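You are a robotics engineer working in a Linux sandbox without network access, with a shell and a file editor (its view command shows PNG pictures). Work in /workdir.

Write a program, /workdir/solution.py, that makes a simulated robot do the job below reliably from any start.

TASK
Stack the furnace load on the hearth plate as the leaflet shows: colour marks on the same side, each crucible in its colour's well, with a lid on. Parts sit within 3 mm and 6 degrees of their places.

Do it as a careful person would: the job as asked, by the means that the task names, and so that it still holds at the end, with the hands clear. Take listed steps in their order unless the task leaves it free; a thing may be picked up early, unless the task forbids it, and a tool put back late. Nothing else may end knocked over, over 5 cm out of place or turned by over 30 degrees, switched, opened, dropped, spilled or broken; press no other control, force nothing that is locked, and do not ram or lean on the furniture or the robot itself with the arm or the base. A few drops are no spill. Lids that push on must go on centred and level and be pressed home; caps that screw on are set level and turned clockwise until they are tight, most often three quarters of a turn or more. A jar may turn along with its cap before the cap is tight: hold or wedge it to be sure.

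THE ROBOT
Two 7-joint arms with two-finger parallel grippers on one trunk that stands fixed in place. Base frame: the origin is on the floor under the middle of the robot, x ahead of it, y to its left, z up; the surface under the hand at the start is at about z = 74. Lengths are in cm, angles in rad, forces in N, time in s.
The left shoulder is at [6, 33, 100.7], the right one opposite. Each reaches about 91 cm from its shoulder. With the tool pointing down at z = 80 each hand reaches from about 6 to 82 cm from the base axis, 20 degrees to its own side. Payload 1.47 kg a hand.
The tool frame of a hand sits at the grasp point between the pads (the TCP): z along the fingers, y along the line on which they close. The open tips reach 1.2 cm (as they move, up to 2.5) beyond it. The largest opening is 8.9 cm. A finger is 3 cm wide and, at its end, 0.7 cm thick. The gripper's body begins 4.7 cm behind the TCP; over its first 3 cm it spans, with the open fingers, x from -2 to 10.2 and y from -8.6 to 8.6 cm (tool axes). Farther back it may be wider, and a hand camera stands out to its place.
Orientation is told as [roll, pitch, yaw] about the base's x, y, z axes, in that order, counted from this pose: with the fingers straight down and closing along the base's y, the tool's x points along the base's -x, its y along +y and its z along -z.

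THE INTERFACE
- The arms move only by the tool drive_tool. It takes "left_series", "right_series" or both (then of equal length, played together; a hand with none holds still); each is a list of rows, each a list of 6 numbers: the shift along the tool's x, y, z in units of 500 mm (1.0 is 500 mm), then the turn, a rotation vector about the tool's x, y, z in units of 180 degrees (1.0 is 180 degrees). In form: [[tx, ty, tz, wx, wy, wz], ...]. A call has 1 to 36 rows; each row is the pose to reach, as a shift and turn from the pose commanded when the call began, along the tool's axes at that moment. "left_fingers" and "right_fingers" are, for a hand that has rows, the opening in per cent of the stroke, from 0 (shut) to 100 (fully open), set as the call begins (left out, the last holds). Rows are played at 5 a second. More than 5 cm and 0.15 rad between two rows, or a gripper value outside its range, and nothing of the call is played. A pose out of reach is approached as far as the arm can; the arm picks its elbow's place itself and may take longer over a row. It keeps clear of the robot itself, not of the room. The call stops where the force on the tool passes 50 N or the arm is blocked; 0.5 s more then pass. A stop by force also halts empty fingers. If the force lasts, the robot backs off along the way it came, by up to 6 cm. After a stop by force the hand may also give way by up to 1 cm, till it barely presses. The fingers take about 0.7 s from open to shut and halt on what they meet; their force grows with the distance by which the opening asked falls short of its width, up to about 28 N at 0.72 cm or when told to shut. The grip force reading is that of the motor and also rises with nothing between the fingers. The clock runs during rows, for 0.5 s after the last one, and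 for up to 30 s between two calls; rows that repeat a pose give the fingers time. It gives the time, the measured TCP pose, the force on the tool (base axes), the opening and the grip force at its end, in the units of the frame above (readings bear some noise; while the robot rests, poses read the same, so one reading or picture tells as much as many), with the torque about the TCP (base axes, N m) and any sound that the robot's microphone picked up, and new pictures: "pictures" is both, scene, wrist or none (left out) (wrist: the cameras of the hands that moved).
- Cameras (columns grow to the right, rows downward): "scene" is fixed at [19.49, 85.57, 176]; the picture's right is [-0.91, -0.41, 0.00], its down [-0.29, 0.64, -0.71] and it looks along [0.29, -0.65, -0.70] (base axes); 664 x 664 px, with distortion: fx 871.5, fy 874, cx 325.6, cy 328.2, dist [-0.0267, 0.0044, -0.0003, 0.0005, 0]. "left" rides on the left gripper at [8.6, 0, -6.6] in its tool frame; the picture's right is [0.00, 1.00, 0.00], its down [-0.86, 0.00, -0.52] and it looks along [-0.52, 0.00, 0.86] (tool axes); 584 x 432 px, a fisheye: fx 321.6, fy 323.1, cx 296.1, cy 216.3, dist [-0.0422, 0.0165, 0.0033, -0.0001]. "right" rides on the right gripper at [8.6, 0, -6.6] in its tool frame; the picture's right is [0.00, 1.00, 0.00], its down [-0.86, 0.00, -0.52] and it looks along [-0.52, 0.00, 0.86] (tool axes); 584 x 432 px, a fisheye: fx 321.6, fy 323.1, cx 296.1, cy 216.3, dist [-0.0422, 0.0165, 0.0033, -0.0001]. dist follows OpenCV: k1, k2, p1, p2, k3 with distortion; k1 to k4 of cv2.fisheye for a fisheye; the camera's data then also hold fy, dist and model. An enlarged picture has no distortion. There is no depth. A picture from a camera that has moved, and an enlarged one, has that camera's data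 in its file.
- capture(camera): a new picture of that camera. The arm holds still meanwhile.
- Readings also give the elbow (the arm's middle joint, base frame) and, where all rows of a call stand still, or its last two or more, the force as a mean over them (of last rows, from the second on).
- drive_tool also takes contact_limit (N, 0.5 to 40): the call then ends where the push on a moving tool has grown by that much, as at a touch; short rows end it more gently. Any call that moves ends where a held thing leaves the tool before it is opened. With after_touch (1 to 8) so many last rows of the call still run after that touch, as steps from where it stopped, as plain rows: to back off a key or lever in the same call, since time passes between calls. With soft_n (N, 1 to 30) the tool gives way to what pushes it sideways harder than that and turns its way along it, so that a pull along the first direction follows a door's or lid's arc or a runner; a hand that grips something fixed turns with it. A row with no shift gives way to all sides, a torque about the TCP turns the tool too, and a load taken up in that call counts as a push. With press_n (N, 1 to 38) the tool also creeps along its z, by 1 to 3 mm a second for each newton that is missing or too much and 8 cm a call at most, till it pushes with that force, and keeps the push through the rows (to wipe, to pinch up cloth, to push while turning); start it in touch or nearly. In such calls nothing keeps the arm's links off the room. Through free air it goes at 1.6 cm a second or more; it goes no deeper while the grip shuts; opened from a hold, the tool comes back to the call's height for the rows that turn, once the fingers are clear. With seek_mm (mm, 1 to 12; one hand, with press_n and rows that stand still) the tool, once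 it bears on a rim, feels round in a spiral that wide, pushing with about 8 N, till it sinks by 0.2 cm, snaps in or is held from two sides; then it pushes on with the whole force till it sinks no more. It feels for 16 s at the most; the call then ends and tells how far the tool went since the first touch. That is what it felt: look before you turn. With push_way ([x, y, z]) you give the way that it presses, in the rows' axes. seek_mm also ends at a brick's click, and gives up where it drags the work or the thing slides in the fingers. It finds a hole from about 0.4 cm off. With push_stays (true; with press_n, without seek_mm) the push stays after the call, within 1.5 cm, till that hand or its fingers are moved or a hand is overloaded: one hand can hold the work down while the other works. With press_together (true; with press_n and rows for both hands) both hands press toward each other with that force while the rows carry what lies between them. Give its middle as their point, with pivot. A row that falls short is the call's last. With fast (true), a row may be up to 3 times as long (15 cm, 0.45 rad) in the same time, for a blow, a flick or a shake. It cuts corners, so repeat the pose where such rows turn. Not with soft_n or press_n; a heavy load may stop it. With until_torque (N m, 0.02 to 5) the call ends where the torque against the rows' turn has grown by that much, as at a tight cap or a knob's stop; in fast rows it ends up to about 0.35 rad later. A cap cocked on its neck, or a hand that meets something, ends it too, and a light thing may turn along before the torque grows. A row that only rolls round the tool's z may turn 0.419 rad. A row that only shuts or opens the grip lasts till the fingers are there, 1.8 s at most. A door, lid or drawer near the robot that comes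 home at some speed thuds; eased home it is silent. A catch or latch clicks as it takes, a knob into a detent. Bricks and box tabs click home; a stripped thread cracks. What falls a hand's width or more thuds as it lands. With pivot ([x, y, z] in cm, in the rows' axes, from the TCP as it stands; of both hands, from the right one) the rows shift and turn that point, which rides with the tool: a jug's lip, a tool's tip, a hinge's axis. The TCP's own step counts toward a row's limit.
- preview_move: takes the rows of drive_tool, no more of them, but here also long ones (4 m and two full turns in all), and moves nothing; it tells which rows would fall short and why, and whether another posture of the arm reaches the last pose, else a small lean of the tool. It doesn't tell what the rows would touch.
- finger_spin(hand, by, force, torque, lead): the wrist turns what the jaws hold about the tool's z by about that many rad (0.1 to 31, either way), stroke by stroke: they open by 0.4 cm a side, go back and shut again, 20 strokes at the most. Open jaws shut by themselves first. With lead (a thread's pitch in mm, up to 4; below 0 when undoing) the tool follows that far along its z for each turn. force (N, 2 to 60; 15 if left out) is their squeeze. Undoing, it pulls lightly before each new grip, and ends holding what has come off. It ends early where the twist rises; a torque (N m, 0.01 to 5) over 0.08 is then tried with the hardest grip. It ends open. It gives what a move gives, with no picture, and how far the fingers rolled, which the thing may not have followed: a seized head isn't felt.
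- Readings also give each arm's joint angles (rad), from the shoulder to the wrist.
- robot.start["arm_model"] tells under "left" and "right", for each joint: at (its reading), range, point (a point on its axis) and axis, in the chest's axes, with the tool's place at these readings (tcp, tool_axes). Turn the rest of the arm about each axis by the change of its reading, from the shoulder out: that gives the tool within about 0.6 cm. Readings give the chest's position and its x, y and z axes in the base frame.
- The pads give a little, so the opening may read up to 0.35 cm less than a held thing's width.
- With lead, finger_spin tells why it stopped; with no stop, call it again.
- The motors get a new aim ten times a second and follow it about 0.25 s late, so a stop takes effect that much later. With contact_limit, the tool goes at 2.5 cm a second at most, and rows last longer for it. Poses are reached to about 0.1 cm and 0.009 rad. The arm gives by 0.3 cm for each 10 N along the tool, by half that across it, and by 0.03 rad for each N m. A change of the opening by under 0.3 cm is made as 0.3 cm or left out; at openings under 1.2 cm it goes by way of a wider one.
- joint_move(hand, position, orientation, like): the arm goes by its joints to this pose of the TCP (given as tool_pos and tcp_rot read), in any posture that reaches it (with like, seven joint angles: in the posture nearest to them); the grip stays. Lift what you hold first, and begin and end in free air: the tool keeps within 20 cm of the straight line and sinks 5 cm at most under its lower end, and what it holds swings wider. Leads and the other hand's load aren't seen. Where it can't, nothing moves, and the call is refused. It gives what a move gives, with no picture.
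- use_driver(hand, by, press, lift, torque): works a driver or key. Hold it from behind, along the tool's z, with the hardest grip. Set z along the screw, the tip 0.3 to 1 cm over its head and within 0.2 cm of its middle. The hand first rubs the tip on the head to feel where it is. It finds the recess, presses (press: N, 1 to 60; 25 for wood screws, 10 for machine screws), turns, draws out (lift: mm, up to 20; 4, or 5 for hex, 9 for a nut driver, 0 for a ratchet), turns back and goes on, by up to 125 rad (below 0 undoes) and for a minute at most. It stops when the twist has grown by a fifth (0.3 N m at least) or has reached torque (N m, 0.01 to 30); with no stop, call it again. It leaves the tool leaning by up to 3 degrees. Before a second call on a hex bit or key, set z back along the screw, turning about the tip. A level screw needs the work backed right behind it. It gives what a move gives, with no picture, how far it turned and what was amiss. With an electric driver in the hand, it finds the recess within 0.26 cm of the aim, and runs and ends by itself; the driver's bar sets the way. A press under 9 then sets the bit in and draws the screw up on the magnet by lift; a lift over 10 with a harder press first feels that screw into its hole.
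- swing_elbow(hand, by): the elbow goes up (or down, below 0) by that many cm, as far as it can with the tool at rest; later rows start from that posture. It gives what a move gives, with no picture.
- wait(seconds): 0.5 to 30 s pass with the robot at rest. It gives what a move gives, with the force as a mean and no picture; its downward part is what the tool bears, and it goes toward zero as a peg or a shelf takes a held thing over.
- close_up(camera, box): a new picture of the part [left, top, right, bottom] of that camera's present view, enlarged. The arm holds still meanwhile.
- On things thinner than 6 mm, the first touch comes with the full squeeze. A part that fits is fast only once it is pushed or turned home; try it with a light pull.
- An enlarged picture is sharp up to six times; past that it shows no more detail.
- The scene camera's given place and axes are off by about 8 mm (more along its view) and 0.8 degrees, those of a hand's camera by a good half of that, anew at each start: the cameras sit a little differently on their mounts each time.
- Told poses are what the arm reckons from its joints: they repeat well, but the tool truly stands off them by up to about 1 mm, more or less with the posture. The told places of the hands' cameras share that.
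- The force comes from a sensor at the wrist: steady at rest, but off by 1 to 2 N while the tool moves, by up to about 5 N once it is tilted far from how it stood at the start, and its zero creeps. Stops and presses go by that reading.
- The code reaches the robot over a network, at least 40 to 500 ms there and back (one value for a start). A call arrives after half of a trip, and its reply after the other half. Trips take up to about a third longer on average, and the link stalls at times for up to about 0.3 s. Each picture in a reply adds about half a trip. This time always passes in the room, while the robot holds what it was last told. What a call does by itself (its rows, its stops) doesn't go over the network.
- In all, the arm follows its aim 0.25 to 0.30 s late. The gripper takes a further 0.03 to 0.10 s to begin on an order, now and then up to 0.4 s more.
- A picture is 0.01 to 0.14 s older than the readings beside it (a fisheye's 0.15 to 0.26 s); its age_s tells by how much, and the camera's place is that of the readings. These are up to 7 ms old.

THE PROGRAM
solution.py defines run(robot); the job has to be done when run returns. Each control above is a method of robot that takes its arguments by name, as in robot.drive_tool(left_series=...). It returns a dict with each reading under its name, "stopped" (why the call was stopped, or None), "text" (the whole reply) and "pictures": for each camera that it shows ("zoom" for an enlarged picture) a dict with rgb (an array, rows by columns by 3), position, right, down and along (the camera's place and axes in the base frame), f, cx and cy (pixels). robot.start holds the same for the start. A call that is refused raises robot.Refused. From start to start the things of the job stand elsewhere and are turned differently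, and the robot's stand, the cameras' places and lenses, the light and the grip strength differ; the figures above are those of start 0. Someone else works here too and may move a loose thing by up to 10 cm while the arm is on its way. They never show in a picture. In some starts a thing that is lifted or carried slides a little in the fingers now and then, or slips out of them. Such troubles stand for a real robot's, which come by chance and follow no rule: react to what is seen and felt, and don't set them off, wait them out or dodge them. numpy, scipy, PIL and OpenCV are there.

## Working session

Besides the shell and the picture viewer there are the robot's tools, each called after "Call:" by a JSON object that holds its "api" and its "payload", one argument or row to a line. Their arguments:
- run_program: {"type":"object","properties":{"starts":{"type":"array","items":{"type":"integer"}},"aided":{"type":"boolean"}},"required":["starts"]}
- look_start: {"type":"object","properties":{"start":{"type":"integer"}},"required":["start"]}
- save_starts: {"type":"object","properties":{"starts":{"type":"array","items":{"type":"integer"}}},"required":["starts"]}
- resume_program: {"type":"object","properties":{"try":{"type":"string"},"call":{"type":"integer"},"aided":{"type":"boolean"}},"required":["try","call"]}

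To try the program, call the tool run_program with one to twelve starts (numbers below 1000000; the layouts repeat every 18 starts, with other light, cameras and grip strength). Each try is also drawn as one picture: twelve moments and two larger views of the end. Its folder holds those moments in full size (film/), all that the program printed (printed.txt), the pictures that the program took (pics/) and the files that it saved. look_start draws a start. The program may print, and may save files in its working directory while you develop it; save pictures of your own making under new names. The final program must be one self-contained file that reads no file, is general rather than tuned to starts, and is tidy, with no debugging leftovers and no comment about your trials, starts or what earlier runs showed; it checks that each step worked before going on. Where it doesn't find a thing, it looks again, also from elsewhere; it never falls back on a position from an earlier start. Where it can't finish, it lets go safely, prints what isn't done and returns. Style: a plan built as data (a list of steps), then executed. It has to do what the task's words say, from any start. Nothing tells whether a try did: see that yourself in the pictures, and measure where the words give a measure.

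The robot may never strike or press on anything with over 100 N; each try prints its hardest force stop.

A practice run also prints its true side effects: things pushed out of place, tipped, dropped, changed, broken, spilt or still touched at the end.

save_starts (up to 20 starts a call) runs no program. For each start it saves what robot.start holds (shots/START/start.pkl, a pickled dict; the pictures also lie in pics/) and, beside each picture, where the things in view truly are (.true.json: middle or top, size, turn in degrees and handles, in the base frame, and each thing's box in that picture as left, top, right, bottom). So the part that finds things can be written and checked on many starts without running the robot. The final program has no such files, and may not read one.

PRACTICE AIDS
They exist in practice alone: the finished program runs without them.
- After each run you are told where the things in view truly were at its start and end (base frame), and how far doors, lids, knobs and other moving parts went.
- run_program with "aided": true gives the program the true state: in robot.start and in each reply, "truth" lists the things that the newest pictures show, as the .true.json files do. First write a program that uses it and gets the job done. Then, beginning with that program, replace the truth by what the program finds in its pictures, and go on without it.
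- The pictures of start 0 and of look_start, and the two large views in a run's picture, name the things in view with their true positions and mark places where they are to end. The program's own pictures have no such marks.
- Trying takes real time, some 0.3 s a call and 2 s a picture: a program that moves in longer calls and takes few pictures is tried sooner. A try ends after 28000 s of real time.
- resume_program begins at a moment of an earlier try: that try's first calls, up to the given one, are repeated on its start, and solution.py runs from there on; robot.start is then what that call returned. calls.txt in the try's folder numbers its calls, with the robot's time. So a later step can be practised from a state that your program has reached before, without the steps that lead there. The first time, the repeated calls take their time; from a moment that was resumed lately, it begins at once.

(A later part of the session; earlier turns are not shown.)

```bash
cd /workdir; cat build.sh; wc -l src/*.py dev/hook.py; cat src/10_geometry.py src/15_plan.py
```

```text
#!/bin/bash
cd /workdir; cat src/[0-9]*.py > solution.py
[ "$1" = final ] || cat dev/hook.py $1 >> solution.py
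python -c "import solution"
python dev/lint.py $([ "$1" = final ] && echo all)
  344 src/10_geometry.py
   51 src/15_plan.py
  246 src/20_vision.py
  182 src/30_hand.py
  193 src/40_bench.py
  441 src/50_work.py
   88 dev/hook.py
 1545 total
"""Stack the furnace load on the hearth plate, in the order of the leaflet.

Everything is found with the hand cameras, by fitting the edges of known shapes to enlarged
pictures. Lengths are in cm, angles in degrees; a pose is a 4 x 4 matrix in the base frame.
"""
from collections import Counter, deque
from colorsys import rgb_to_hsv
from contextlib import suppress
from dataclasses import dataclass
from functools import lru_cache
from itertools import product

import cv2
import numpy as np
from numpy.linalg import inv, norm
from scipy.optimize import least_squares
from scipy.spatial import ConvexHull
from scipy.spatial.transform import Rotation


class Trouble(Exception):
    """A try at a step failed; a fresh look and another try may help."""


class Dropped(Trouble):
    """The load has left the fingers."""


# ---------------------------------------------------------------- poses

UP = np.array([0.0, 0.0, 1.0])
FLIP = np.diag([1.0, -1.0, -1.0, 1.0])


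def rigid(at, rotation):
    matrix = np.eye(4)
    matrix[:3, :3], matrix[:3, 3] = rotation, at
    return matrix


def pose(at=(0, 0, 0), yaw=0, pitch=0, roll=0):
    return rigid(at, Rotation.from_euler("ZYX", [yaw, pitch, roll], degrees=True).as_matrix())


def tool_pose(at, yaw, lean=0, roll=0):
    """The camera stands out towards `yaw`; `lean` swings the fingers that way too."""
    return pose(at, yaw, -lean, roll) @ FLIP


def shifted(matrix, by):
    return rigid(matrix[:3, 3] + by, matrix[:3, :3])


def raised(matrix, by):
    return shifted(matrix, UP * by)


def carry(matrix, points):
    return np.asarray(points, float) @ matrix[:3, :3].T + matrix[:3, 3]


def unit(vectors):
    return vectors / np.maximum(norm(vectors, axis=-1, keepdims=True), 1e-9)


def wrap(angle):
    return (angle + 180) % 360 - 180


def yaw_of(matrix):
    return np.degrees(np.arctan2(matrix[1, 0], matrix[0, 0]))


def tilt_of(matrix):
    return np.degrees(np.arccos(np.clip(matrix[2, 2], -1, 1)))


def lies(matrix):
    return tilt_of(matrix) > 70


def angle_between(a, b):
    return np.degrees(Rotation.from_matrix(a[:3, :3].T @ b[:3, :3]).magnitude())


def distance(a, b):
    return norm(a[:3, 3] - b[:3, 3])


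# ---------------------------------------------------------------- shapes

def circle(radius, z, x=0.0, y=0.0, sides=40):
    angles = np.arange(sides) * 2 * np.pi / sides
    return np.c_[x + radius * np.cos(angles), y + radius * np.sin(angles), np.full(sides, z)]


def oblong(length, width, z, x=0.0, y=0.0):
    corners = np.array([[-1, -1, 0], [1, -1, 0], [1, 1, 0], [-1, 1, 0]])
    return corners * [length / 2, width / 2, 0] + [x, y, z]


def cuboid(xs, ys, zs):
    return np.array(list(product(xs, ys, zs)), float)


def drum(radius, low, high, x=0.0, y=0.0):
    return np.vstack([circle(radius, z, x, y, sides=16) for z in (low, high)])


def along(starts, ends, side_a, side_b, mark, spacing=0.22, trim=0.12):
    """Edge samples, in rows of: point, tangent, normals of the two faces, mark, clearness."""
    rows = []
    for start, end, a, b in zip(starts, ends, side_a, side_b):
        length = norm(end - start)
        count = int(min(length / spacing, 12 + 1.5 * length))
        steps = np.linspace(trim, length - trim, count) / length if count > 1 else [0.5]
        rows += [np.r_[start + (end - start) * s, (end - start) / length, a, b, mark, 1]
                 for s in steps]
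    return np.array(rows).reshape(-1, 14)


def loft(rings, marks=None, first=-UP, rails=True):
    """Edge samples of the surface through `rings`, which begins with a face normal to `first`.

    An edge shows where it is an outline. The rings in `marks` show anyway: +1 where the surface
    turns brighter there, -1 where it turns darker.
    """
    marks = marks or {}
    sides = len(rings[0])
    faces = [np.tile(first, (sides, 1))]
    faces += [unit(np.cross(np.roll(low, -1, 0) - low, high - low))
              for low, high in zip(rings, rings[1:])]
    faces.append(np.tile(UP, (sides, 1)))
    edges = [along(ring, np.roll(ring, -1, 0), faces[i + 1], faces[i], marks.get(i, 0))
             for i, ring in enumerate(rings)]
    for low, high, face in zip(rings, rings[1:], faces[1:]):
        if rails and norm(high[0] - low[0]) > 0.4:
            edges.append(along(low, high, np.roll(face, 1, 0), face, 0))
    return np.vstack(edges)


def lathe(profile, marks=None, first=-UP):
    return loft([circle(radius, z) for radius, z in profile], marks, first)


def inlay(outline):
    return loft([np.asarray(outline, float)], {0: -1}, first=UP)


def faint(edges):
    """Edges that help where they show, but may well not show."""
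    return np.c_[edges[:, :13], np.zeros(len(edges))]


def planes_of(points):
    return np.unique(ConvexHull(points).equations.round(4), axis=0)


def thinned(points, spacing):
    """The indices of one point for each cell of that size."""
    return np.unique((points / spacing).round(), axis=0, return_index=True)[1]


def skin_of(corners):
    """Points spread over a convex lump, its corners among them."""
    weights = np.array([(a, b, 8 - a - b) for a in range(9) for b in range(9 - a)]) / 8
    points = (weights @ corners[ConvexHull(corners).simplices]).reshape(-1, 3)
    return np.vstack([corners, points[thinned(points, max(0.6, np.ptp(corners, axis=0).max() / 8))]])


class Shape:
    """Edges for the cameras, and convex lumps for hiding and colliding."""

    def __init__(self, edges, lumps):
        self.edges = np.vstack(edges) if edges else None
        self.planes = [planes_of(lump) for lump in lumps]
        self.corners = np.vstack(lumps)
        self.skin = np.vstack([skin_of(lump) for lump in lumps])
        self.middle = (self.corners.min(0) + self.corners.max(0)) / 2
        self.radius = norm(self.corners - self.middle, axis=1).max()

    def depth(self, points):
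        """About how far outside the shape these points of its own frame are."""
        return np.min([(points @ p[:, :3].T + p[:, 3]).max(-1) for p in self.planes], axis=0)

    def hides(self, eye, points, grown):
        hidden = np.zeros(len(points), bool)
        for planes in self.planes:
            start = planes[:, :3] @ eye + planes[:, 3] - grown
            slope = (points - eye) @ planes[:, :3].T
            cross = -start / np.where(abs(slope) < 1e-9, 1e-9, slope)
            enter = np.where(slope < 0, cross, 0).max(1)
            hidden |= (0 < enter) & (enter < np.where(slope >= 0, cross, 1).min(1).clip(max=1))
        return hidden

    def outline(self, eye):
        """The edge samples that `eye` sees: points, tangents with the body left, clearness."""
        points, tangents, marks = self.edges[:, :3], self.edges[:, 3:6], self.edges[:, 12]
        left = (self.edges[:, 6:9] * (eye - points)).sum(1) > 0
        right = (self.edges[:, 9:12] * (eye - points)).sum(1) > 0
        signs = np.where(left & right, marks, left.astype(float) - right)
        shown = signs != 0
        shown[shown] = ~self.hides(eye, points[shown], -0.08)
        return points[shown], (tangents * signs[:, None])[shown], self.edges[shown, 13] > 0


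def tip_length(width):
    """How far the finger tips reach beyond the TCP: they swing on links as they shut."""
    return np.sqrt(5.33 ** 2 - ((width - 1.9) / 2) ** 2) - 2.84


@lru_cache(maxsize=None)
def gripper(width):
    """The hand in its tool frame: body, plug, camera, wrist and the two fingers."""
    tip, half = tip_length(width), width / 2
    lumps = [cuboid((-2.7, 2.7), (-5.1, 5.1), (-15, -4.4)),
             cuboid((-5, -2.7), (-1.8, 1.8), (-11.5, -7.3)),
             cuboid((6.5, 10.3), (-1.4, 1.4), (-9.5, -5.2)), drum(4.7, -28, -15)]
    finger = [np.vstack([cuboid((-across, across), (0, 0.7), (-back,))
                         for across, back in ((1.2, 0), (1.49, 0.12), (1.6, 0.4), (1.6, 4))]),
              cuboid((-0.8, 0.8), (0.7, 1.4), (-4, -0.85)),
              cuboid((-1.5, 1.5), (0.2, 1.7), (-6.5, -4)),
              np.vstack([cuboid((-1, 1), (1.7,), (-7, -4.2)), cuboid((-1, 1), (4.5,), (-9, -6))])]
    return Shape([], lumps + [(lump + [0, half, tip]) * [1, side, 1]
                              for lump in finger for side in (-1, 1)])


# ---------------------------------------------------------------- the parts

def whiteness(image):
    return image.min(-1)


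def redness(image):
    return image[..., 0]


def tealness(image):
    return image[..., 1:].min(-1) - image[..., 0]


@dataclass(eq=False)
class Kind:
    """A sort of thing, and how it is handled."""
    name: str
    shape: Shape
    key: callable           # the mix of colours in which it stands out bright
    count: int = 1          # how many there are
    turn: int = 15          # it is the same when turned by this angle
    grips: tuple = ()       # ways to hold it: yaw of the tool, width between the pads
    grip_height: float = 0  # where on it the pads end
    leeway: float = 1.1     # how much wider the fingers open to go round it
    sink: float = 0         # how deep it goes into its place
    flank: float = 0        # if it can fall over: the height of its axis when it lies

    @property
    def round(self):
        return self.turn < 180


WELLS = (-7.2, -2.4, 2.4, 7.2)
LOWER_TIER = ("red", "green", "yellow", "blue")
UPPER_TIER = ("black", "pink", "purple", "orange")
SLOTS = (-11.6, 11.6)
PEG = (0.0, -3.5, 0.0)
MARK_Y = -2.1
PLATE_THICK, SHELF_THICK = 2.0, 1.1
CRUCIBLE_HIGH, SHOULDER_HIGH = 3.6, 6.8


def board(length, width, thick, details):
    """A flat thing. Its origin is the middle of its top."""
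    rim = oblong(length, width, 0)
    outline = along(rim, np.roll(rim, -1, 0), [UP] * 4,
                    [(0, -1, 0), (1, 0, 0), (0, 1, 0), (-1, 0, 0)], 1, trim=0.5)
    return Shape([outline, *details],
                 [cuboid((-length / 2, length / 2), (-width / 2, width / 2), (-thick, 0))])


def wells_and_slots(slot):
    """The details of the plate and of the shelf. Their colour marks lie towards -y."""
    return ([inlay(circle(1.35, -0.06, x)) for x in WELLS]
            + [inlay(oblong(1.8, 0.9, 0.01, x, MARK_Y)) for x in WELLS]
            + [inlay(oblong(*slot, 0, x)) for x in SLOTS])


ARROWS = [inlay([(x - 1.26, -2.82, 0), (x, -4.47, 0), (x + 1.26, -2.82, 0)]) for x in (-8.5, 8.5)]
LEAFLET = Kind("leaflet", board(42, 29.7, 0.3, []), whiteness, turn=360)
LEAFLET.shape.edges = LEAFLET.shape.edges[LEAFLET.shape.edges[:, 1] < -6]   # seen from above: its foot
PLATE = Kind("plate", board(28, 10, PLATE_THICK, wells_and_slots((1.69, 3.89)) + ARROWS),
             redness, turn=360)
SHELF = Kind("shelf", board(27, 5.4, SHELF_THICK, wells_and_slots((1.09, 2.48))), redness,
             turn=360, grips=((0, 5.4), (180, 5.4)), grip_height=-0.92, leeway=0.9, sink=0.9)
PROP = Kind("prop", Shape(
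    [loft([oblong(1.6, 3.8, 0), oblong(1.6, 3.8, SHOULDER_HIGH)], {1: 1}),
     faint(loft([oblong(1.0, 2.4, SHOULDER_HIGH), oblong(1.0, 2.4, 7.55), oblong(0.7, 2.1, 7.7)],
                first=UP))],
    [cuboid((-0.8, 0.8), (-1.9, 1.9), (0, SHOULDER_HIGH)),
     cuboid((-0.5, 0.5), (-1.2, 1.2), (SHOULDER_HIGH, 7.7))]),
    redness, count=2, turn=180, grips=((90, 1.6), (0, 3.8)), grip_height=4.4, sink=0.8,
    flank=0.8)
CRUCIBLE = Kind("crucible", Shape(
    [lathe([(1.19, 0), (1.25, 0.08), (1.295, 1.3), (1.34, 2.19), (1.375, 3.56), (1.325, 3.61),
            (1.2, 3.61), (1.15, 3.56), (1.15, 3.3)], {2: -1, 3: 1, 7: -1})],
    [np.vstack([circle(1.26, 0, sides=16), circle(1.38, CRUCIBLE_HIGH, sides=16)])]),
    whiteness, count=8, grips=((0, 2.7),), grip_height=1.7, sink=0.5, flank=1.3)
KNOB = faint(lathe([(0.605, 0.97), (0.605, 1.81), (0.545, 1.92)], {0: -1}, first=UP))
LID_LUMPS = [drum(1.09, 0, 0.62), drum(1.5, 0.62, 0.92), drum(0.6, 0.92, 1.9)]
LID = Kind("lid", Shape(
    [faint(lathe([(0.98, 0), (1.09, 0.12), (1.09, 0.66)])),
     lathe([(1.485, 0.66), (1.485, 0.87), (0.6, 0.97)]), KNOB], LID_LUMPS),
    whiteness, count=8, grips=((0, 1.2),), grip_height=1.1, leeway=1.7, sink=0.62)
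# Against a white crucible, only the upper edge of a lid's brim shows.
SEATED_LID = Shape([lathe([(1.485, 0.85), (1.485, 0.87), (0.6, 0.97)]), KNOB], LID_LUMPS)
RING = Kind("ring", Shape(
    [lathe([(0.95, 0), (1.0, 0.05), (1.0, 0.85), (0.95, 0.9), (0.55, 0.9), (0.47, 0.82),
            (0.47, 0.6)], {2: 1})],
    [drum(1.0, 0, 0.9)]),
    tealness, grips=((0, 2.0),), grip_height=0.2, sink=0.7)


@dataclass(eq=False)
class Thing:
    kind: Kind
    pose: np.ndarray
    colour: str = None
    misses: int = 0     # how often the fingers have failed to take it

    @property
    def middle(self):
        return carry(self.pose, self.kind.shape.middle)

    @property
    def heights(self):
        return carry(self.pose, self.kind.shape.corners)[:, 2]

    @property
    def lying(self):
        return lies(self.pose)

    def gap(self, points):
        """About how far the nearest of these points is from the thing, up to 3 cm."""
        near = points[norm(points - self.middle, axis=1) < self.kind.shape.radius + 3]
        return self.kind.shape.depth(carry(inv(self.pose), near)).min(initial=3)


# ---------------------------------------------------------------- the plan

@dataclass(eq=False)
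class Place:
    """Where a part belongs: on `base`, at the pose `seat` in the frame of that base."""
    name: str
    kind: Kind
    base: str
    seat: np.ndarray
    colour: str = None

    def takes(self, thing):
        return thing.kind is self.kind and thing.colour == self.colour


@dataclass
class Step:
    name: str
    action: str     # a method of Worker
    arguments: tuple = ()


FIND_PLATE = "find the plate"


def tier(base, colours):
    crucibles = [Place(f"{colour} crucible", CRUCIBLE, base, pose((x, 0, -CRUCIBLE.sink)), colour)
                 for colour, x in zip(colours, WELLS)]
    lids = [Place(f"lid of the {place.name}", LID, place.name, pose((0, 0, CRUCIBLE_HIGH - LID.sink)))
            for place in crucibles]
    return crucibles + lids


def make_plan():
    props = [Place(f"{which} prop", PROP, "plate", pose((x, 0, -PROP.sink)))
             for which, x in zip(("first", "second"), SLOTS)]
    ring = Place("firing ring", RING, "plate", pose(PEG))
    shelf = Place("shelf", SHELF, "plate", pose((0, 0, SHOULDER_HIGH - PROP.sink + SHELF_THICK)))
    lower, upper = [*props, ring, *tier("plate", LOWER_TIER)], [shelf, *tier("shelf", UPPER_TIER)]
    return [Step("turn the wrists to the front", "unfold"),
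            Step(FIND_PLATE, "survey"),
            Step("calibrate the left camera", "calibrate", (0,)),
            Step("calibrate the right camera", "calibrate", (1,)),
            Step("find the parts", "take_stock"),
            *[Step(place.name, "put", (place,)) for place in lower],
            Step("inspect the lower tier", "survey"),
            *[Step(place.name, "put", (place,)) for place in upper],
            Step("inspect the upper tier", "survey"),
            Step("take the hands away", "withdraw")]
```

```bash
cd /workdir; cat src/20_vision.py
```

```text
# ---------------------------------------------------------------- vision

class View:
    """An enlarged picture of a hand's camera, with the pose of that hand."""

    def __init__(self, picture, tool, mount, width):
        self.image = cv2.GaussianBlur(picture["rgb"].astype(np.float32), (0, 0), 0.7)
        self.focal = picture["f"]
        self.centre = np.array([picture["cx"], picture["cy"]]) - 0.5
        self.tool, self.hand = tool, gripper(round(width, 1))
        self.fields = {}
        self.use(mount)

    def use(self, mount):
        self.camera = self.tool @ mount
        self.eye = self.camera[:3, 3]

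    def project(self, points):
        local = (points - self.eye) @ self.camera[:3, :3]
        return local[..., :2] / np.maximum(local[..., 2:], 0.1) * self.focal + self.centre

    def inside(self, pixels, border=4):
        return ((pixels > border) & (pixels < np.array(self.image.shape[1::-1]) - border)).all(-1)

    def scale(self, point):
        """Pixels to a cm at that point."""
        return self.focal / max((point - self.eye) @ self.camera[:3, 2], 5)

    def sample(self, pixels):
        return cv2.remap(self.image, pixels.astype(np.float32), None, cv2.INTER_CUBIC,
                         borderMode=cv2.BORDER_REPLICATE)

    def colours(self, points):
        return self.sample(self.project(points)[None])[0].clip(1, 255)

    def shows(self, points, others=()):
        """Which points are in the picture, and neither behind the hand nor behind `others`."""
        shown = self.inside(self.project(points))
        shown[shown] = ~hidden(self.eye, points[shown], others)
        local = inv(self.tool)
        shown[shown] = ~self.hand.hides(carry(local, self.eye), carry(local, points[shown]), 0.12)
        return shown

    def field(self, key, blur):
        """The direction in which the key brightens, as unit vectors at clear edges."""
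        if (key, blur) not in self.fields:
            smooth = cv2.GaussianBlur(key(np.log(self.image + 12)), (0, 0), blur)
            slope = np.dstack(np.gradient(smooth)[::-1]) * blur
            self.fields[key, blur] = slope / np.hypot(norm(slope, axis=2, keepdims=True), 0.05)
        return self.fields[key, blur]

    def outline(self, shape, at):
        points, tangents, clear = shape.outline(carry(inv(at), self.eye))
        return carry(at, points), tangents @ at[:3, :3].T, clear

    def lefts(self, points, tangents):
        """Pixels of edge samples, and the picture's direction to the left of each edge."""
        pixels = self.project(points)
        ahead = unit(self.project(points + 0.01 * tangents) - pixels)
        return pixels, np.c_[ahead[:, 1], -ahead[:, 0]]

    def snap(self, pixels, normals, reach):
        """Offset along each normal of the best edge within `reach` pixels, and its contrast."""
        steps = np.arange(-reach - 1.5, reach + 1.6, 0.5)
        line = pixels[:, None] + steps[:, None] * normals[:, None]
        aside = (normals[:, ::-1] * [1, -1])[:, None]
        profile = sum(self.sample(line + k * aside) for k in (-1.2, 0, 1.2)) / 3
        slope = norm(profile[:, 2:] - profile[:, :-2], axis=2)
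        peak = (slope[:, 1:-1] >= slope[:, :-2]) & (slope[:, 1:-1] > slope[:, 2:])
        liking = np.exp(-(steps[2:-2] / reach) ** 2)
        best = np.argmax(peak * np.sqrt(slope[:, 1:-1]) * liking, axis=1)
        rows = np.arange(len(pixels))
        before, top, after = (slope[rows, best + k] for k in range(3))
        offset = 0.25 * (before - after) / np.minimum(before - 2 * top + after, -1e-6)
        level = norm(profile[rows, best + 2], axis=1) + 40
        return steps[best + 2] + offset.clip(-0.5, 0.5), peak[rows, best] * top / level


def hidden(eye, points, things):
    behind = np.zeros(len(points), bool)
    for thing in things:
        if len(points) and (norm(np.cross(unit(points - eye), thing.middle - eye), axis=1).min()
                            < thing.kind.shape.radius):
            local = inv(thing.pose)
            behind |= thing.kind.shape.hides(carry(local, eye), carry(local, points), 0.04)
    return behind


@dataclass
class Fit:
    pose: np.ndarray
    support: float = 0.0    # the share of the edges in sight that the picture bears out
    share: float = 0.0      # the share of the edges that are in sight


def fit(view, shape, start, slack, others=(), reach=0.3, axes=np.eye(4)):
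    """Move a shape from `start` till its edges lie on those of the picture.

    `slack` says how readily it shifts along and turns about the `axes`; `reach` is how far off
    the start may be.
    """
    at, axes = start.copy(), axes[:3, :3]
    stiffness = 1 / (np.r_[slack[:3], np.radians(slack[3:])] + 1e-6) ** 2
    moved = np.zeros(6)
    scale = view.scale(carry(at, shape.middle))
    blur = max(0.35, 0.01 * scale)
    for search in np.geomspace(max(reach * scale, 2.5), 2, 5):
        points, tangents, clear = view.outline(shape, at)
        shown = view.shows(points, others)
        if shown.sum() < 12:
            return Fit(start)
        points = points[shown]
        pixels, normals = view.lefts(points, tangents[shown])
        offsets, contrast = view.snap(pixels, normals, search)
        pivot = carry(at, shape.middle)
        motions = [np.broadcast_to(axis, points.shape) for axis in axes.T]
        motions += [np.cross(axis, points - pivot) for axis in axes.T]
        rates = np.stack([((view.project(points + 1e-3 * motion) - pixels) * normals).sum(1) / 1e-3
                          for motion in motions], axis=1)
        trust = np.clip(contrast / 0.03, 0, 1) ** 2 * 0.1 / blur ** 2
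        step = np.zeros(6)
        for spread in np.geomspace(search, max(0.2 * search, 1.5 * blur), 5):
            misfit = offsets - rates @ step
            weighted = rates.T * trust / (1 + (misfit / spread) ** 2) ** 2
            step = np.linalg.solve(weighted @ rates + np.diag(stiffness),
                                   weighted @ offsets - stiffness * moved)
        moved += step
        turn = Rotation.from_rotvec(axes @ step[3:]).as_matrix()
        at = rigid(pivot + axes @ step[:3] - turn @ pivot, turn) @ at
    found = (abs(offsets - rates @ step) < 2.5 * blur) & (contrast > 0.012)
    counted = clear[shown] | found
    return Fit(at, found.sum() / max(counted.sum(), 1), shown.mean())


def best_of(fits):
    return max(fits, key=lambda found: found.support * min(found.share, 0.3), default=Fit(None))


def scan(view, kind, rests, middle, span, step):
    """Try the poses `rests` all over a square round `middle`; give the best matches with scores."""
    field = view.field(kind.key, round(max(0.6 * step * view.scale(middle), 1), 1))
    tiles = int(np.ceil(span / (10 * step)))
    ticks = (np.arange(20 * tiles) - 10 * tiles) * step
    grid = middle + np.stack(np.meshgrid(ticks, ticks, 0), -1)[:, :, 0]
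    scores = np.zeros((len(rests), *grid.shape[:2]), np.float32)
    for row, column in product(range(0, len(ticks), 20), repeat=2):
        tile = np.s_[row:row + 20, column:column + 20]
        spots = grid[tile].reshape(-1, 3)
        if not view.inside(view.project(spots)).any():
            continue
        for rest, score in zip(rests, scores):
            points, tangents, clear = view.outline(kind.shape, shifted(rest, spots.mean(0)))
            if clear.sum() < 12:
                continue
            kept = np.flatnonzero(clear)[thinned(points[clear], max(step, kind.shape.radius / 9))]
            normals = view.lefts(points[kept], tangents[kept])[1]
            pixels = view.project(points[kept] - spots.mean(0) + spots[:, None])
            slopes = cv2.remap(field, pixels.astype(np.float32), None, cv2.INTER_LINEAR)
            score[tile] = np.einsum("spk,pk->s", slopes, normals).reshape(20, 20) / len(kept)
    best = scores.max(0)
    peaks = np.argwhere((best == cv2.dilate(best, np.ones((7, 7)))) & (best > 0.3))
    return sorted(((best[r, c], shifted(rests[scores[:, r, c].argmax()], grid[r, c]))
                   for r, c in peaks), key=lambda match: -match[0])


HUES = {"red": 6, "orange": 28, "yellow": 50, "green": 129, "blue": 226, "purple": 272, "pink": 333}


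def tint_of(view, at, others):
    """The colour of a crucible against its white body: of its band or, from above, its powder."""
    eye = carry(inv(at), view.eye)
    angles = np.arctan2(eye[1], eye[0]) + np.linspace(-0.9, 0.9, 9)
    facing = np.c_[np.cos(angles), np.sin(angles), 0 * angles]
    below, band, above = (carry(at, facing * 1.3 + UP * z) for z in (0.8, 1.75, 2.7))
    shown = view.shows(band, others) & view.shows(above, others)
    if shown.sum() >= 3 and norm(view.project(band) - view.project(above), axis=1).mean() > 5.5:
        white = np.maximum(view.colours(above), view.colours(below) * view.shows(below, others)[:, None])
        return np.median((view.colours(band) / white)[shown], axis=0)
    powder = carry(at, circle(0.3, 2.7, sides=8))
    if norm(unit(eye)[:2]) > 0.55 or not view.shows(powder, others).all():
        return None
    rim = view.colours(carry(at, circle(1.25, CRUCIBLE_HIGH)))
    return np.median(view.colours(powder), axis=0) / np.percentile(rim, 80, axis=0)


def colour_of(view, at, others):
    tint = tint_of(view, at, others)
    if tint is None:
        return None
    if np.ptp(tint) < 0.15:
        return "black" if tint.max() < 0.26 else None
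    hue = 360 * rgb_to_hsv(*tint)[0]
    return min(HUES, key=lambda name: abs(wrap(hue - HUES[name])))


def hue_of(view, at, points, others):
    """Logs of red and of blue over green at these points of a thing."""
    points = carry(at, points)
    shown = view.shows(points, others)
    if shown.sum() < 3:
        return None
    red, green, blue = np.log(view.colours(points[shown])).T
    return np.c_[red - green, blue - green]


def clarity(view, kind, at, others):
    """How clearly a thing at this pose stands out bright all along its outline, from -1 to 1."""
    points, tangents, clear = view.outline(kind.shape, at)
    kept = clear & view.shows(points, others)
    if not kept.any():
        return 0
    pixels, normals = view.lefts(points[kept], tangents[kept])
    field = view.field(kind.key, max(round(0.05 * view.scale(at[:3, 3])), 1))
    slopes = cv2.remap(field, pixels[None].astype(np.float32), None, cv2.INTER_LINEAR)[0]
    return (slopes * normals).sum(1).mean()


def marking(view, at, others):
    """How much a board at this pose stands out from its bare surface where the marks belong."""
    marks, bare = (carry(at, [(x - aside * np.sign(x), MARK_Y, 0) for x in WELLS]) for aside in (0, 1.5))
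    shown = view.shows(marks, others) & view.shows(bare, others)
    contrast = norm(np.log(view.colours(marks) / view.colours(bare)), axis=1)
    return contrast[shown].mean() if shown.any() else 0.15


def painted(view, kind, at, others):
    """Whether the colours at this pose are those of the kind."""
    if kind in (PLATE, SHELF):
        return marking(view, at, others) >= marking(view, at @ pose(yaw=180), others)
    if kind is LID:
        hue = hue_of(view, at, np.vstack([circle(1.1, 0.8, sides=12), [0, 0, 1.9]]), others)
        return (hue is not None and clarity(view, kind, at, others) > 0.7
                and (abs(np.median(hue, axis=0) - [0.07, -0.13]) < 0.24).all())
    if kind is PROP:
        tenon = cuboid((-0.3, 0, 0.3), (-0.8, 0, 0.8), (7.7,))
        if lies(at):
            tip, body = (view.colours(carry(at, tenon - UP * down)) for down in (0.45, 1.5))
            return np.median(norm(np.log(tip / body), axis=1)) < 0.3
        hue = hue_of(view, at, tenon, others)
        return hue is None or (abs(np.median(hue, axis=0) - [0.15, -0.3]) < 0.35).all()
    if kind is RING:
        hue = hue_of(view, at, circle(0.75, 0.9, sides=12), others)
        return hue is not None and (np.median(hue, axis=0) * [-1, 1] > [0.5, -0.35]).all()
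    return True
```

```bash
cd /workdir; cat src/30_hand.py src/40_bench.py
```

```text
# ---------------------------------------------------------------- the hands

MOUNT = rigid((8.63, 0, -6.62), np.array([[0, 1, 0], [-0.8559, 0, -0.5172], [-0.5172, 0, 0.8559]]).T)
WIDE, MEDIUM, NEAR = [72, 30, 520, 362], [120, 30, 472, 370], [166, 130, 426, 390]
FULL_OPENING = 8.9
TOUCH = 4   # N
WRIST_BACK, WRIST_OFFSET, ARM_LENGTH = 24.7, 7.6, 64.87


def angles_of(tool):
    return Rotation.from_matrix((tool @ FLIP)[:3, :3]).as_euler("ZYX", degrees=True)


def aimed(target, yaw, lean, away):
    """The pose of the tool from which its camera looks at `target`."""
    camera = tool_pose((0, 0, 0), yaw, lean) @ MOUNT
    return tool_pose(target - camera[:3, 3] - away * camera[:3, 2], yaw, lean)


class Hand:
    def __init__(self, robot, name, side):
        self.robot, self.name, self.side = robot, name, side
        model = robot.start["arm_model"][name]
        self.shoulder = np.add(robot.start["chest position"], model["point"][0])
        self.shoulder_sense = np.sign(model["axis"][0][2])
        self.wrist_sense = -np.sign(np.dot(model["axis"][6], model["tool_axes"][2]))
        self.mount = MOUNT
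        self.load = None    # the thing between the fingers
        self.grip = None    # its pose in the tool frame
        self.span = 0       # the opening at which it was taken
        self.read(robot.start)
        self.aim = self.tool    # the pose last commanded, which the tool misses by a little

    def read(self, reply):
        self.orientation = list(reply[f"{self.name}_tcp_rot"])
        turn = Rotation.from_euler("xyz", self.orientation).as_matrix()
        self.tool = rigid(reply[f"{self.name}_tool_pos"], turn * [-1, 1, -1])
        self.width = reply[f"{self.name}_gripper_width"]
        self.joints = np.degrees(reply[f"{self.name}_joint angles"])
        if self.load:
            self.load.pose = self.tool @ self.grip

    def stretch(self, tool):
        """From the shoulder to the wrist."""
        return tool[:3, 3] - WRIST_BACK * tool[:3, 2] - self.shoulder

    def spare(self, tool):
        """How much reach the arm has left at this pose."""
        stretch = self.stretch(tool)
        along_tool = stretch @ tool[:3, 2]
        across = norm(stretch - along_tool * tool[:3, 2])
        return ARM_LENGTH - np.hypot(along_tool, across - WRIST_OFFSET)

    def drawn_in(self, tool, spare):
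        """The pose, or one nearer to the shoulder if it leaves less reach than that."""
        return shifted(tool, -max(spare - self.spare(tool), 0) * unit(self.stretch(tool) * [1, 1, 0]))

    def bearing(self, tool):
        x, y, _ = tool[:3, 3] - self.shoulder
        return np.degrees(np.arctan2(y, x))

    def twist(self, tool):
        """About how far the last joint is from its middle at this pose."""
        return wrap(angles_of(tool)[0] - self.bearing(tool))

    def lifted(self, tool, level):
        """The pose, or one above it at which the hand and its load stay above that level."""
        low = carry(tool, gripper(round(self.width, 1)).corners)[:, 2].min()
        if self.load:
            low = min(low, Thing(self.load.kind, tool @ self.grip).heights.min())
        return raised(tool, max(level - low, 0))

    def route(self, stops, stride):
        """Poses through the stops that keep the last joint and the reach within their limits."""
        poses, start = [], self.aim
        wrist = self.wrist_sense * self.joints[6]
        twist = wrist + wrap(self.twist(start) - wrist)
        for end in stops:
            angles, shift = angles_of(start), end[:3, 3] - start[:3, 3]
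            turn = angles_of(end) - angles
            turn[0] = self.bearing(end) + self.twist(end) - self.bearing(start) - twist
            count = int(max(norm(shift) / stride, abs(turn).sum() / 7.5)) + 1
            spare = np.clip(min(self.spare(start), self.spare(end)), 0.3, 1)
            for share in np.arange(1, count + 1) / count:
                tool = pose(start[:3, 3] + share * shift, *(angles + share * turn)) @ FLIP
                poses.append(self.drawn_in(tool, spare))
            start, twist = end, self.twist(end)
        return poses + poses[-1:]

    def drive(self, poses, opening=None, **options):
        """Play the poses in one call; tell why it was stopped, if it was."""
        steps = [inv(self.aim) @ tool for tool in poses]
        options[f"{self.name}_series"] = [
            [*step[:3, 3] / 50, *Rotation.from_matrix(step[:3, :3]).as_rotvec() / np.pi]
            for step in steps]
        if opening is not None:
            options[f"{self.name}_fingers"] = min(100 * opening / FULL_OPENING, 100)
        reply = self.robot.drive_tool(**options)
        self.read(reply)
        miss = inv(poses[-1]) @ self.tool
        turn = Rotation.from_matrix(miss[:3, :3]).as_rotvec()
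        trust = 0.25 if norm(miss[:3, 3]) < 0.2 and norm(turn) < 0.014 else 1
        self.aim = poses[-1] @ rigid(trust * miss[:3, 3], Rotation.from_rotvec(trust * turn).as_matrix())
        if self.load and self.width < self.span - 0.45:
            self.load = None
            raise Dropped("the part slipped out of the fingers")
        return reply["stopped"]

    def move(self, tool, level=0, opening=None):
        """Go through free air, all the way above that level."""
        poses = [self.lifted(at, level) for at in self.route([tool], 3.0 if self.load else 4.0)]
        for part in np.array_split(poses, len(poses) // 22 + 1):
            if stopped := self.drive(part, opening):
                raise Trouble(f"the {self.name} arm was stopped: {stopped}")
        if distance(self.tool, poses[-1]) > 1.5 or angle_between(self.tool, poses[-1]) > 4:
            raise Trouble(f"the {self.name} arm fell short")

    def feel(self, *stops, stride=0.5):
        """Go slowly, and stop at a touch. Tell whether there was one."""
        way = sum(map(distance, (self.aim, *stops), stops))
        return bool(self.drive(self.route(stops, max(stride, way / 28)), contact_limit=TOUCH))

    @property
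    def cramped(self):
        """Whether the shoulder has wound itself round, so that it may run into its stops."""
        return abs(self.shoulder_sense * self.joints[0] - self.bearing(self.tool)) > 75

    def unwind(self):
        """Bring the elbow up over the line from the shoulder to the tool."""
        like = np.radians([self.shoulder_sense * self.bearing(self.tool), 15, 0, 100, 0, 80, 0])
        self.read(self.robot.joint_move(hand=self.name, position=self.tool[:3, 3].tolist(),
                                        orientation=self.orientation, like=like.tolist()))
        self.aim = self.tool

    def set_fingers(self, opening):
        self.drive([self.aim] * 3, opening)

    def take(self, thing):
        """The fingers have shut on the thing, which centres it and turns it square to them."""
        grip = inv(self.tool) @ thing.pose
        if not thing.kind.round:
            across = max([*grip[:3, :3].T, *-grip[:3, :3].T], key=lambda axis: axis[1])
            grip = rigid(0, Rotation.align_vectors([(0, 1, 0)], [across])[0].as_matrix()) @ grip
        grip[1, 3] -= carry(grip, thing.kind.shape.middle)[1]
        self.load, self.grip, self.span = thing, grip, self.width

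    def look(self, box):
        picture = self.robot.close_up(camera=self.name, box=box)["pictures"]["zoom"]
        return View(picture, self.tool, self.mount, self.width)

    def calibrate(self, views, plate):
        """Find how the camera sits on the hand, from pictures of the plate taken all round it."""
        def unpack(values):
            turn = Rotation.from_rotvec(values[3:6], degrees=True).as_matrix()
            return MOUNT @ rigid(values[:3], turn), pose(values[6:9], values[9])

        def misfit(values):
            mount, at = unpack(values)
            seen = [carry(inv(view.tool @ mount) @ at, points) - carry(local, points)
                    for view, local, points in sightings]
            return np.r_[np.concatenate(seen).ravel(), 0.02 * values[:6]]

        values = np.r_[np.zeros(6), plate.pose[:3, 3], yaw_of(plate.pose)]
        for reach in (1.2, 0.5):
            sightings = []
            for view in views:
                view.use(self.mount)
                found = fit(view, PLATE.shape, plate.pose, (1, 1, 1, 2, 2, 3), reach=reach)
                if found.support > 0.6:
                    points = view.outline(PLATE.shape, found.pose)[0]
                    points = carry(inv(found.pose), points[view.shows(points)])
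                    sightings.append((view, inv(view.camera) @ found.pose,
                                      points[np.linspace(0, len(points) - 1, 8, dtype=int)]))
            if len(sightings) < len(views) - 1:
                raise Trouble("the plate was not seen from all sides")
            result = least_squares(misfit, values, loss="soft_l1", f_scale=0.05)
            values = result.x
            self.mount, plate.pose = unpack(values)
        if result.fun.std() > 0.15:
            raise Trouble("the pictures of the plate do not agree")


# ---------------------------------------------------------------- what stands where

PARTS = (SHELF, LEAFLET, PROP, CRUCIBLE, LID, RING)
LEAFLET_SLOPE, TRAY_FLOOR = 60, 0.4

# How readily a fit may shift along and turn about x, y and z.
LEVEL = (1, 1, 0.12, 0.01, 0.01, 8)
TIPPY = (1, 1, 0.25, 10, 10, 8)
HELD = (0.04, 0.04, 0.2, 0.5, 0.8, 0.5)
TILTS = {SHELF: ((0, 12), (0, -12), (0, 24), (0, -24), (4, 0), (-4, 0))}


def upright(at):
    return pose(at[:3, 3], yaw_of(at))


def turned_round(kind, at):
    """The pose in which a long thing fills the same spot the other way round."""
    middle = pose(carry(at, UP * SHOULDER_HIGH / 2 if kind is PROP else kind.shape.middle))
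    return middle @ pose(yaw=180) @ inv(middle) @ at


def rests(kind, lying=False):
    """The poses in which a thing may stand or lie, over the origin."""
    if kind is LEAFLET:
        return [pose((0, 0, 0.2), yaw, 0, LEAFLET_SLOPE) @ pose((0, 14.85, 0))
                for yaw in range(-110, -65, 5)]
    floor = 0 if kind is PLATE else TRAY_FLOOR * 0.7
    if lying:
        return [pose((0, 0, floor + kind.flank), yaw, 88 if kind.round else 90)
                @ pose(-kind.shape.middle) for yaw in range(0, 360, 12)]
    yaws = [0] if kind.round else range(0, 180, 15 if kind is PROP else 5)
    return [pose((0, 0, floor - kind.shape.corners[:, 2].min()), yaw) for yaw in yaws]


class Bench:
    """The things as they were last seen."""

    def __init__(self):
        self.table = 74.0
        self.loose = []
        self.built = {}     # the plate and what has been put on it, by name

    def things(self, *but):
        return [thing for thing in [*self.built.values(), *self.loose] if thing not in but]

    def known(self, kind):
        return [thing for thing in self.things() if thing.kind is kind]

    def safe_level(self):
        """The height above which nothing is in the way."""
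        return 1.6 + max([self.table + 8.1] + [thing.heights.max() for thing in self.things()
                                               if thing.kind is not LEAFLET])

    def seat(self, place):
        return self.built[place.base].pose @ place.seat

    def move_plate(self, to):
        """What stands on the plate moves along with it."""
        change = upright(to) @ inv(self.built["plate"].pose)
        for thing in self.built.values():
            thing.pose = change @ thing.pose

    def floors(self):
        """The heights on which something that has fallen may come to rest."""
        tops = [thing.heights.max() for thing in self.built.values() if not thing.kind.round]
        return [self.table, *(top for top, last in zip(tops, [0] + tops) if top > last + 0.5)]

    def find_plate(self, view, middle):
        """Look for the plate where it was, then all round `middle`; tell whether it is there."""
        plate = self.built.get("plate")
        matches = scan(view, PLATE, rests(PLATE), np.r_[middle, self.table], 20, 0.7)
        starts = [start @ pose(yaw=turn) for _, start in matches[:3] for turn in (0, 180)]
        fits = []
        for start in starts + [plate.pose] if plate else starts:
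            riders = [Thing(thing.kind, start @ inv(plate.pose) @ thing.pose)
                      for thing in self.built.values() if thing is not plate]
            found = fit(view, PLATE.shape, start, (1, 1, 0.5, 0.5, 0.5, 8), riders, reach=1)
            if (found.support > 0.78 and found.share > 0.15 and painted(view, PLATE, found.pose, riders)
                    and not (riders and angle_between(found.pose, plate.pose) > 90)):
                fits.append(found)
        if fits:
            self.built.setdefault("plate", Thing(PLATE, np.eye(4)))
            self.move_plate(max(fits, key=lambda found: found.support).pose)
        return bool(fits)

    def measure(self, view, kind, start, others, reach=0.45):
        """Fit a thing that stands free; it is taken as level unless it clearly tilts."""
        if kind is LEAFLET:
            return fit(view, kind.shape, start, (2, 2, 0.5, 3, 3, 5), others, reach)

        def lifted(at, by):
            """The pose that looks the same from the camera, but is higher."""
            ray = view.eye - carry(at, kind.shape.middle)
            return shifted(at, ray / ray[2] * by)

        def height(at):
            return Thing(kind, at).heights.min() - self.table

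        top, middle = pose(UP * kind.shape.corners[:, 2].max()), pose(kind.shape.middle)
        level = start if lies(start) else upright(start @ top) @ inv(top)
        floors = (TRAY_FLOOR, 0) if height(level) < 1 else (height(level),)
        found = best_of(fit(view, kind.shape, lifted(level, floor - height(level)), LEVEL, others, reach)
                        for floor in floors)
        if 0.35 < found.support < 0.9:
            tilts = [(0, 0), *TILTS.get(kind, ((14, 0), (-14, 0), (0, 14), (0, -14)))]
            starts = [found.pose @ middle @ pose(pitch=pitch, roll=roll) @ inv(middle)
                      for pitch, roll in tilts]
            tipped = best_of(fit(view, kind.shape, at, TIPPY, others, reach) for at in [start, *starts])
            if tipped.support > max(found.support + 0.1, 0.84):
                found = tipped
        return Fit(lifted(found.pose, max(-height(found.pose), 0)), found.support, found.share)

    def recognise(self, view, kind, start, others, reach=0.45, doubt=0.65):
        """The thing near that pose, if the picture bears one out."""
        starts = [start, turned_round(kind, start)] if kind is SHELF or lies(start) else [start]
        fits = [self.measure(view, kind, at, others, reach) for at in starts]
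        found = best_of(found for found in fits if painted(view, kind, found.pose, others))
        if found.support < doubt or found.share < (0.55 if kind.shape.radius < 5 else 0.25):
            return None
        colour = colour_of(view, found.pose, others) if kind is CRUCIBLE else None
        return Thing(kind, found.pose, colour) if colour or kind is not CRUCIBLE else None

    def discover(self, view, kind, middle, span, lying=False):
        """Add the things of a kind that are new round `middle`, and rest at its height."""
        step = 0.25 if kind.round else 0.3 if kind is PROP else 0.7
        matches = scan(view, kind, rests(kind, lying), middle, span, step)
        for score, start in matches[:4 + 3 * kind.count]:
            others = self.things()
            core = carry(start, kind.shape.middle[None])
            if any(other.gap(core) < 0.5 for other in others):
                continue
            doubt = {CRUCIBLE: 0.75, PROP: 0.89}.get(kind, max(1.4 - score, 0.7))
            if doubt < 1 and (thing := self.recognise(view, kind, start, others, 1.5 * step, doubt)):
                if kind.count == 1 or thing.colour:
                    if any(old.kind is kind and old.colour == thing.colour
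                           for old in self.built.values()):
                        continue
                    self.loose = [old for old in self.loose
                                  if (old.kind, old.colour) != (kind, thing.colour)]
                self.loose.append(thing)
                if kind.count == 1:
                    break

    def refresh(self, view, middle, span, sought=None):
        """Correct, drop and add loose things round `middle`, as the picture shows them.

        If one of the kind `sought` is still missing then, it may have fallen over.
        """
        for thing in [thing for thing in self.loose if thing.kind is not LEAFLET]:
            others = self.things(thing)
            points = view.outline(thing.kind.shape, thing.pose)[0]
            if (norm((thing.middle - middle)[:2]) > span
                    or view.shows(points, others).sum() <= len(points) * (0.4 if thing.kind is SHELF else 0.8)):
                continue
            if seen := self.recognise(view, thing.kind, thing.pose, others):
                thing.pose, thing.colour = seen.pose, seen.colour
            else:
                self.loose.remove(thing)
        for kind in PARTS:
            if kind.round or len(self.known(kind)) < kind.count:
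                self.discover(view, kind, np.r_[middle[:2], self.table], span)
        for floor, lying in list(product(self.floors(), (False, True)))[1:] if sought else ():
            if len(self.known(sought)) < sought.count and (sought.flank or not lying):
                self.discover(view, sought, np.r_[middle[:2], floor], span, lying)

    def sits(self, view, place):
        """Whether the picture shows a part in its place; None where too little of it is in sight."""
        thing = self.built[place.name]
        others = self.things(thing)
        shape = SEATED_LID if thing.kind is LID else thing.kind.shape
        found = fit(view, shape, thing.pose, (1, 1, 0.15, 5, 5, 3), others)
        if found.share < 0.35:
            return None
        thing.pose = found.pose
        miss = inv(self.seat(place)) @ found.pose
        askew = 0 if thing.kind.round else abs(wrap(2 * yaw_of(miss))) / 2
        if (found.support < 0.6 or norm(miss[:2, 3]) > 0.4 or abs(miss[2, 3]) > 0.33
                or max(tilt_of(miss), askew) > (1.5 if thing.kind is SHELF else 6)):
            return False
        thing.pose = pose((*found.pose[:2, 3], self.seat(place)[2, 3]), yaw_of(found.pose))
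        return True

    def spare_place(self, kind, lying=False):
        """A free spot on the table, between the plate and the robot."""
        front = -12 * np.sign(self.built["plate"].pose[0, 1])
        seats = [shifted(rests(kind, lying)[0], (x, front, -PLATE_THICK - TRAY_FLOOR * 0.7))
                 for x in (0, 5, -5, 10, -10)]
        places = [Place("spare part", kind, "plate", seat) for seat in seats]
        return max(places, key=lambda place: min(
            thing.gap(carry(self.seat(place), kind.shape.skin)) for thing in self.things()))
```

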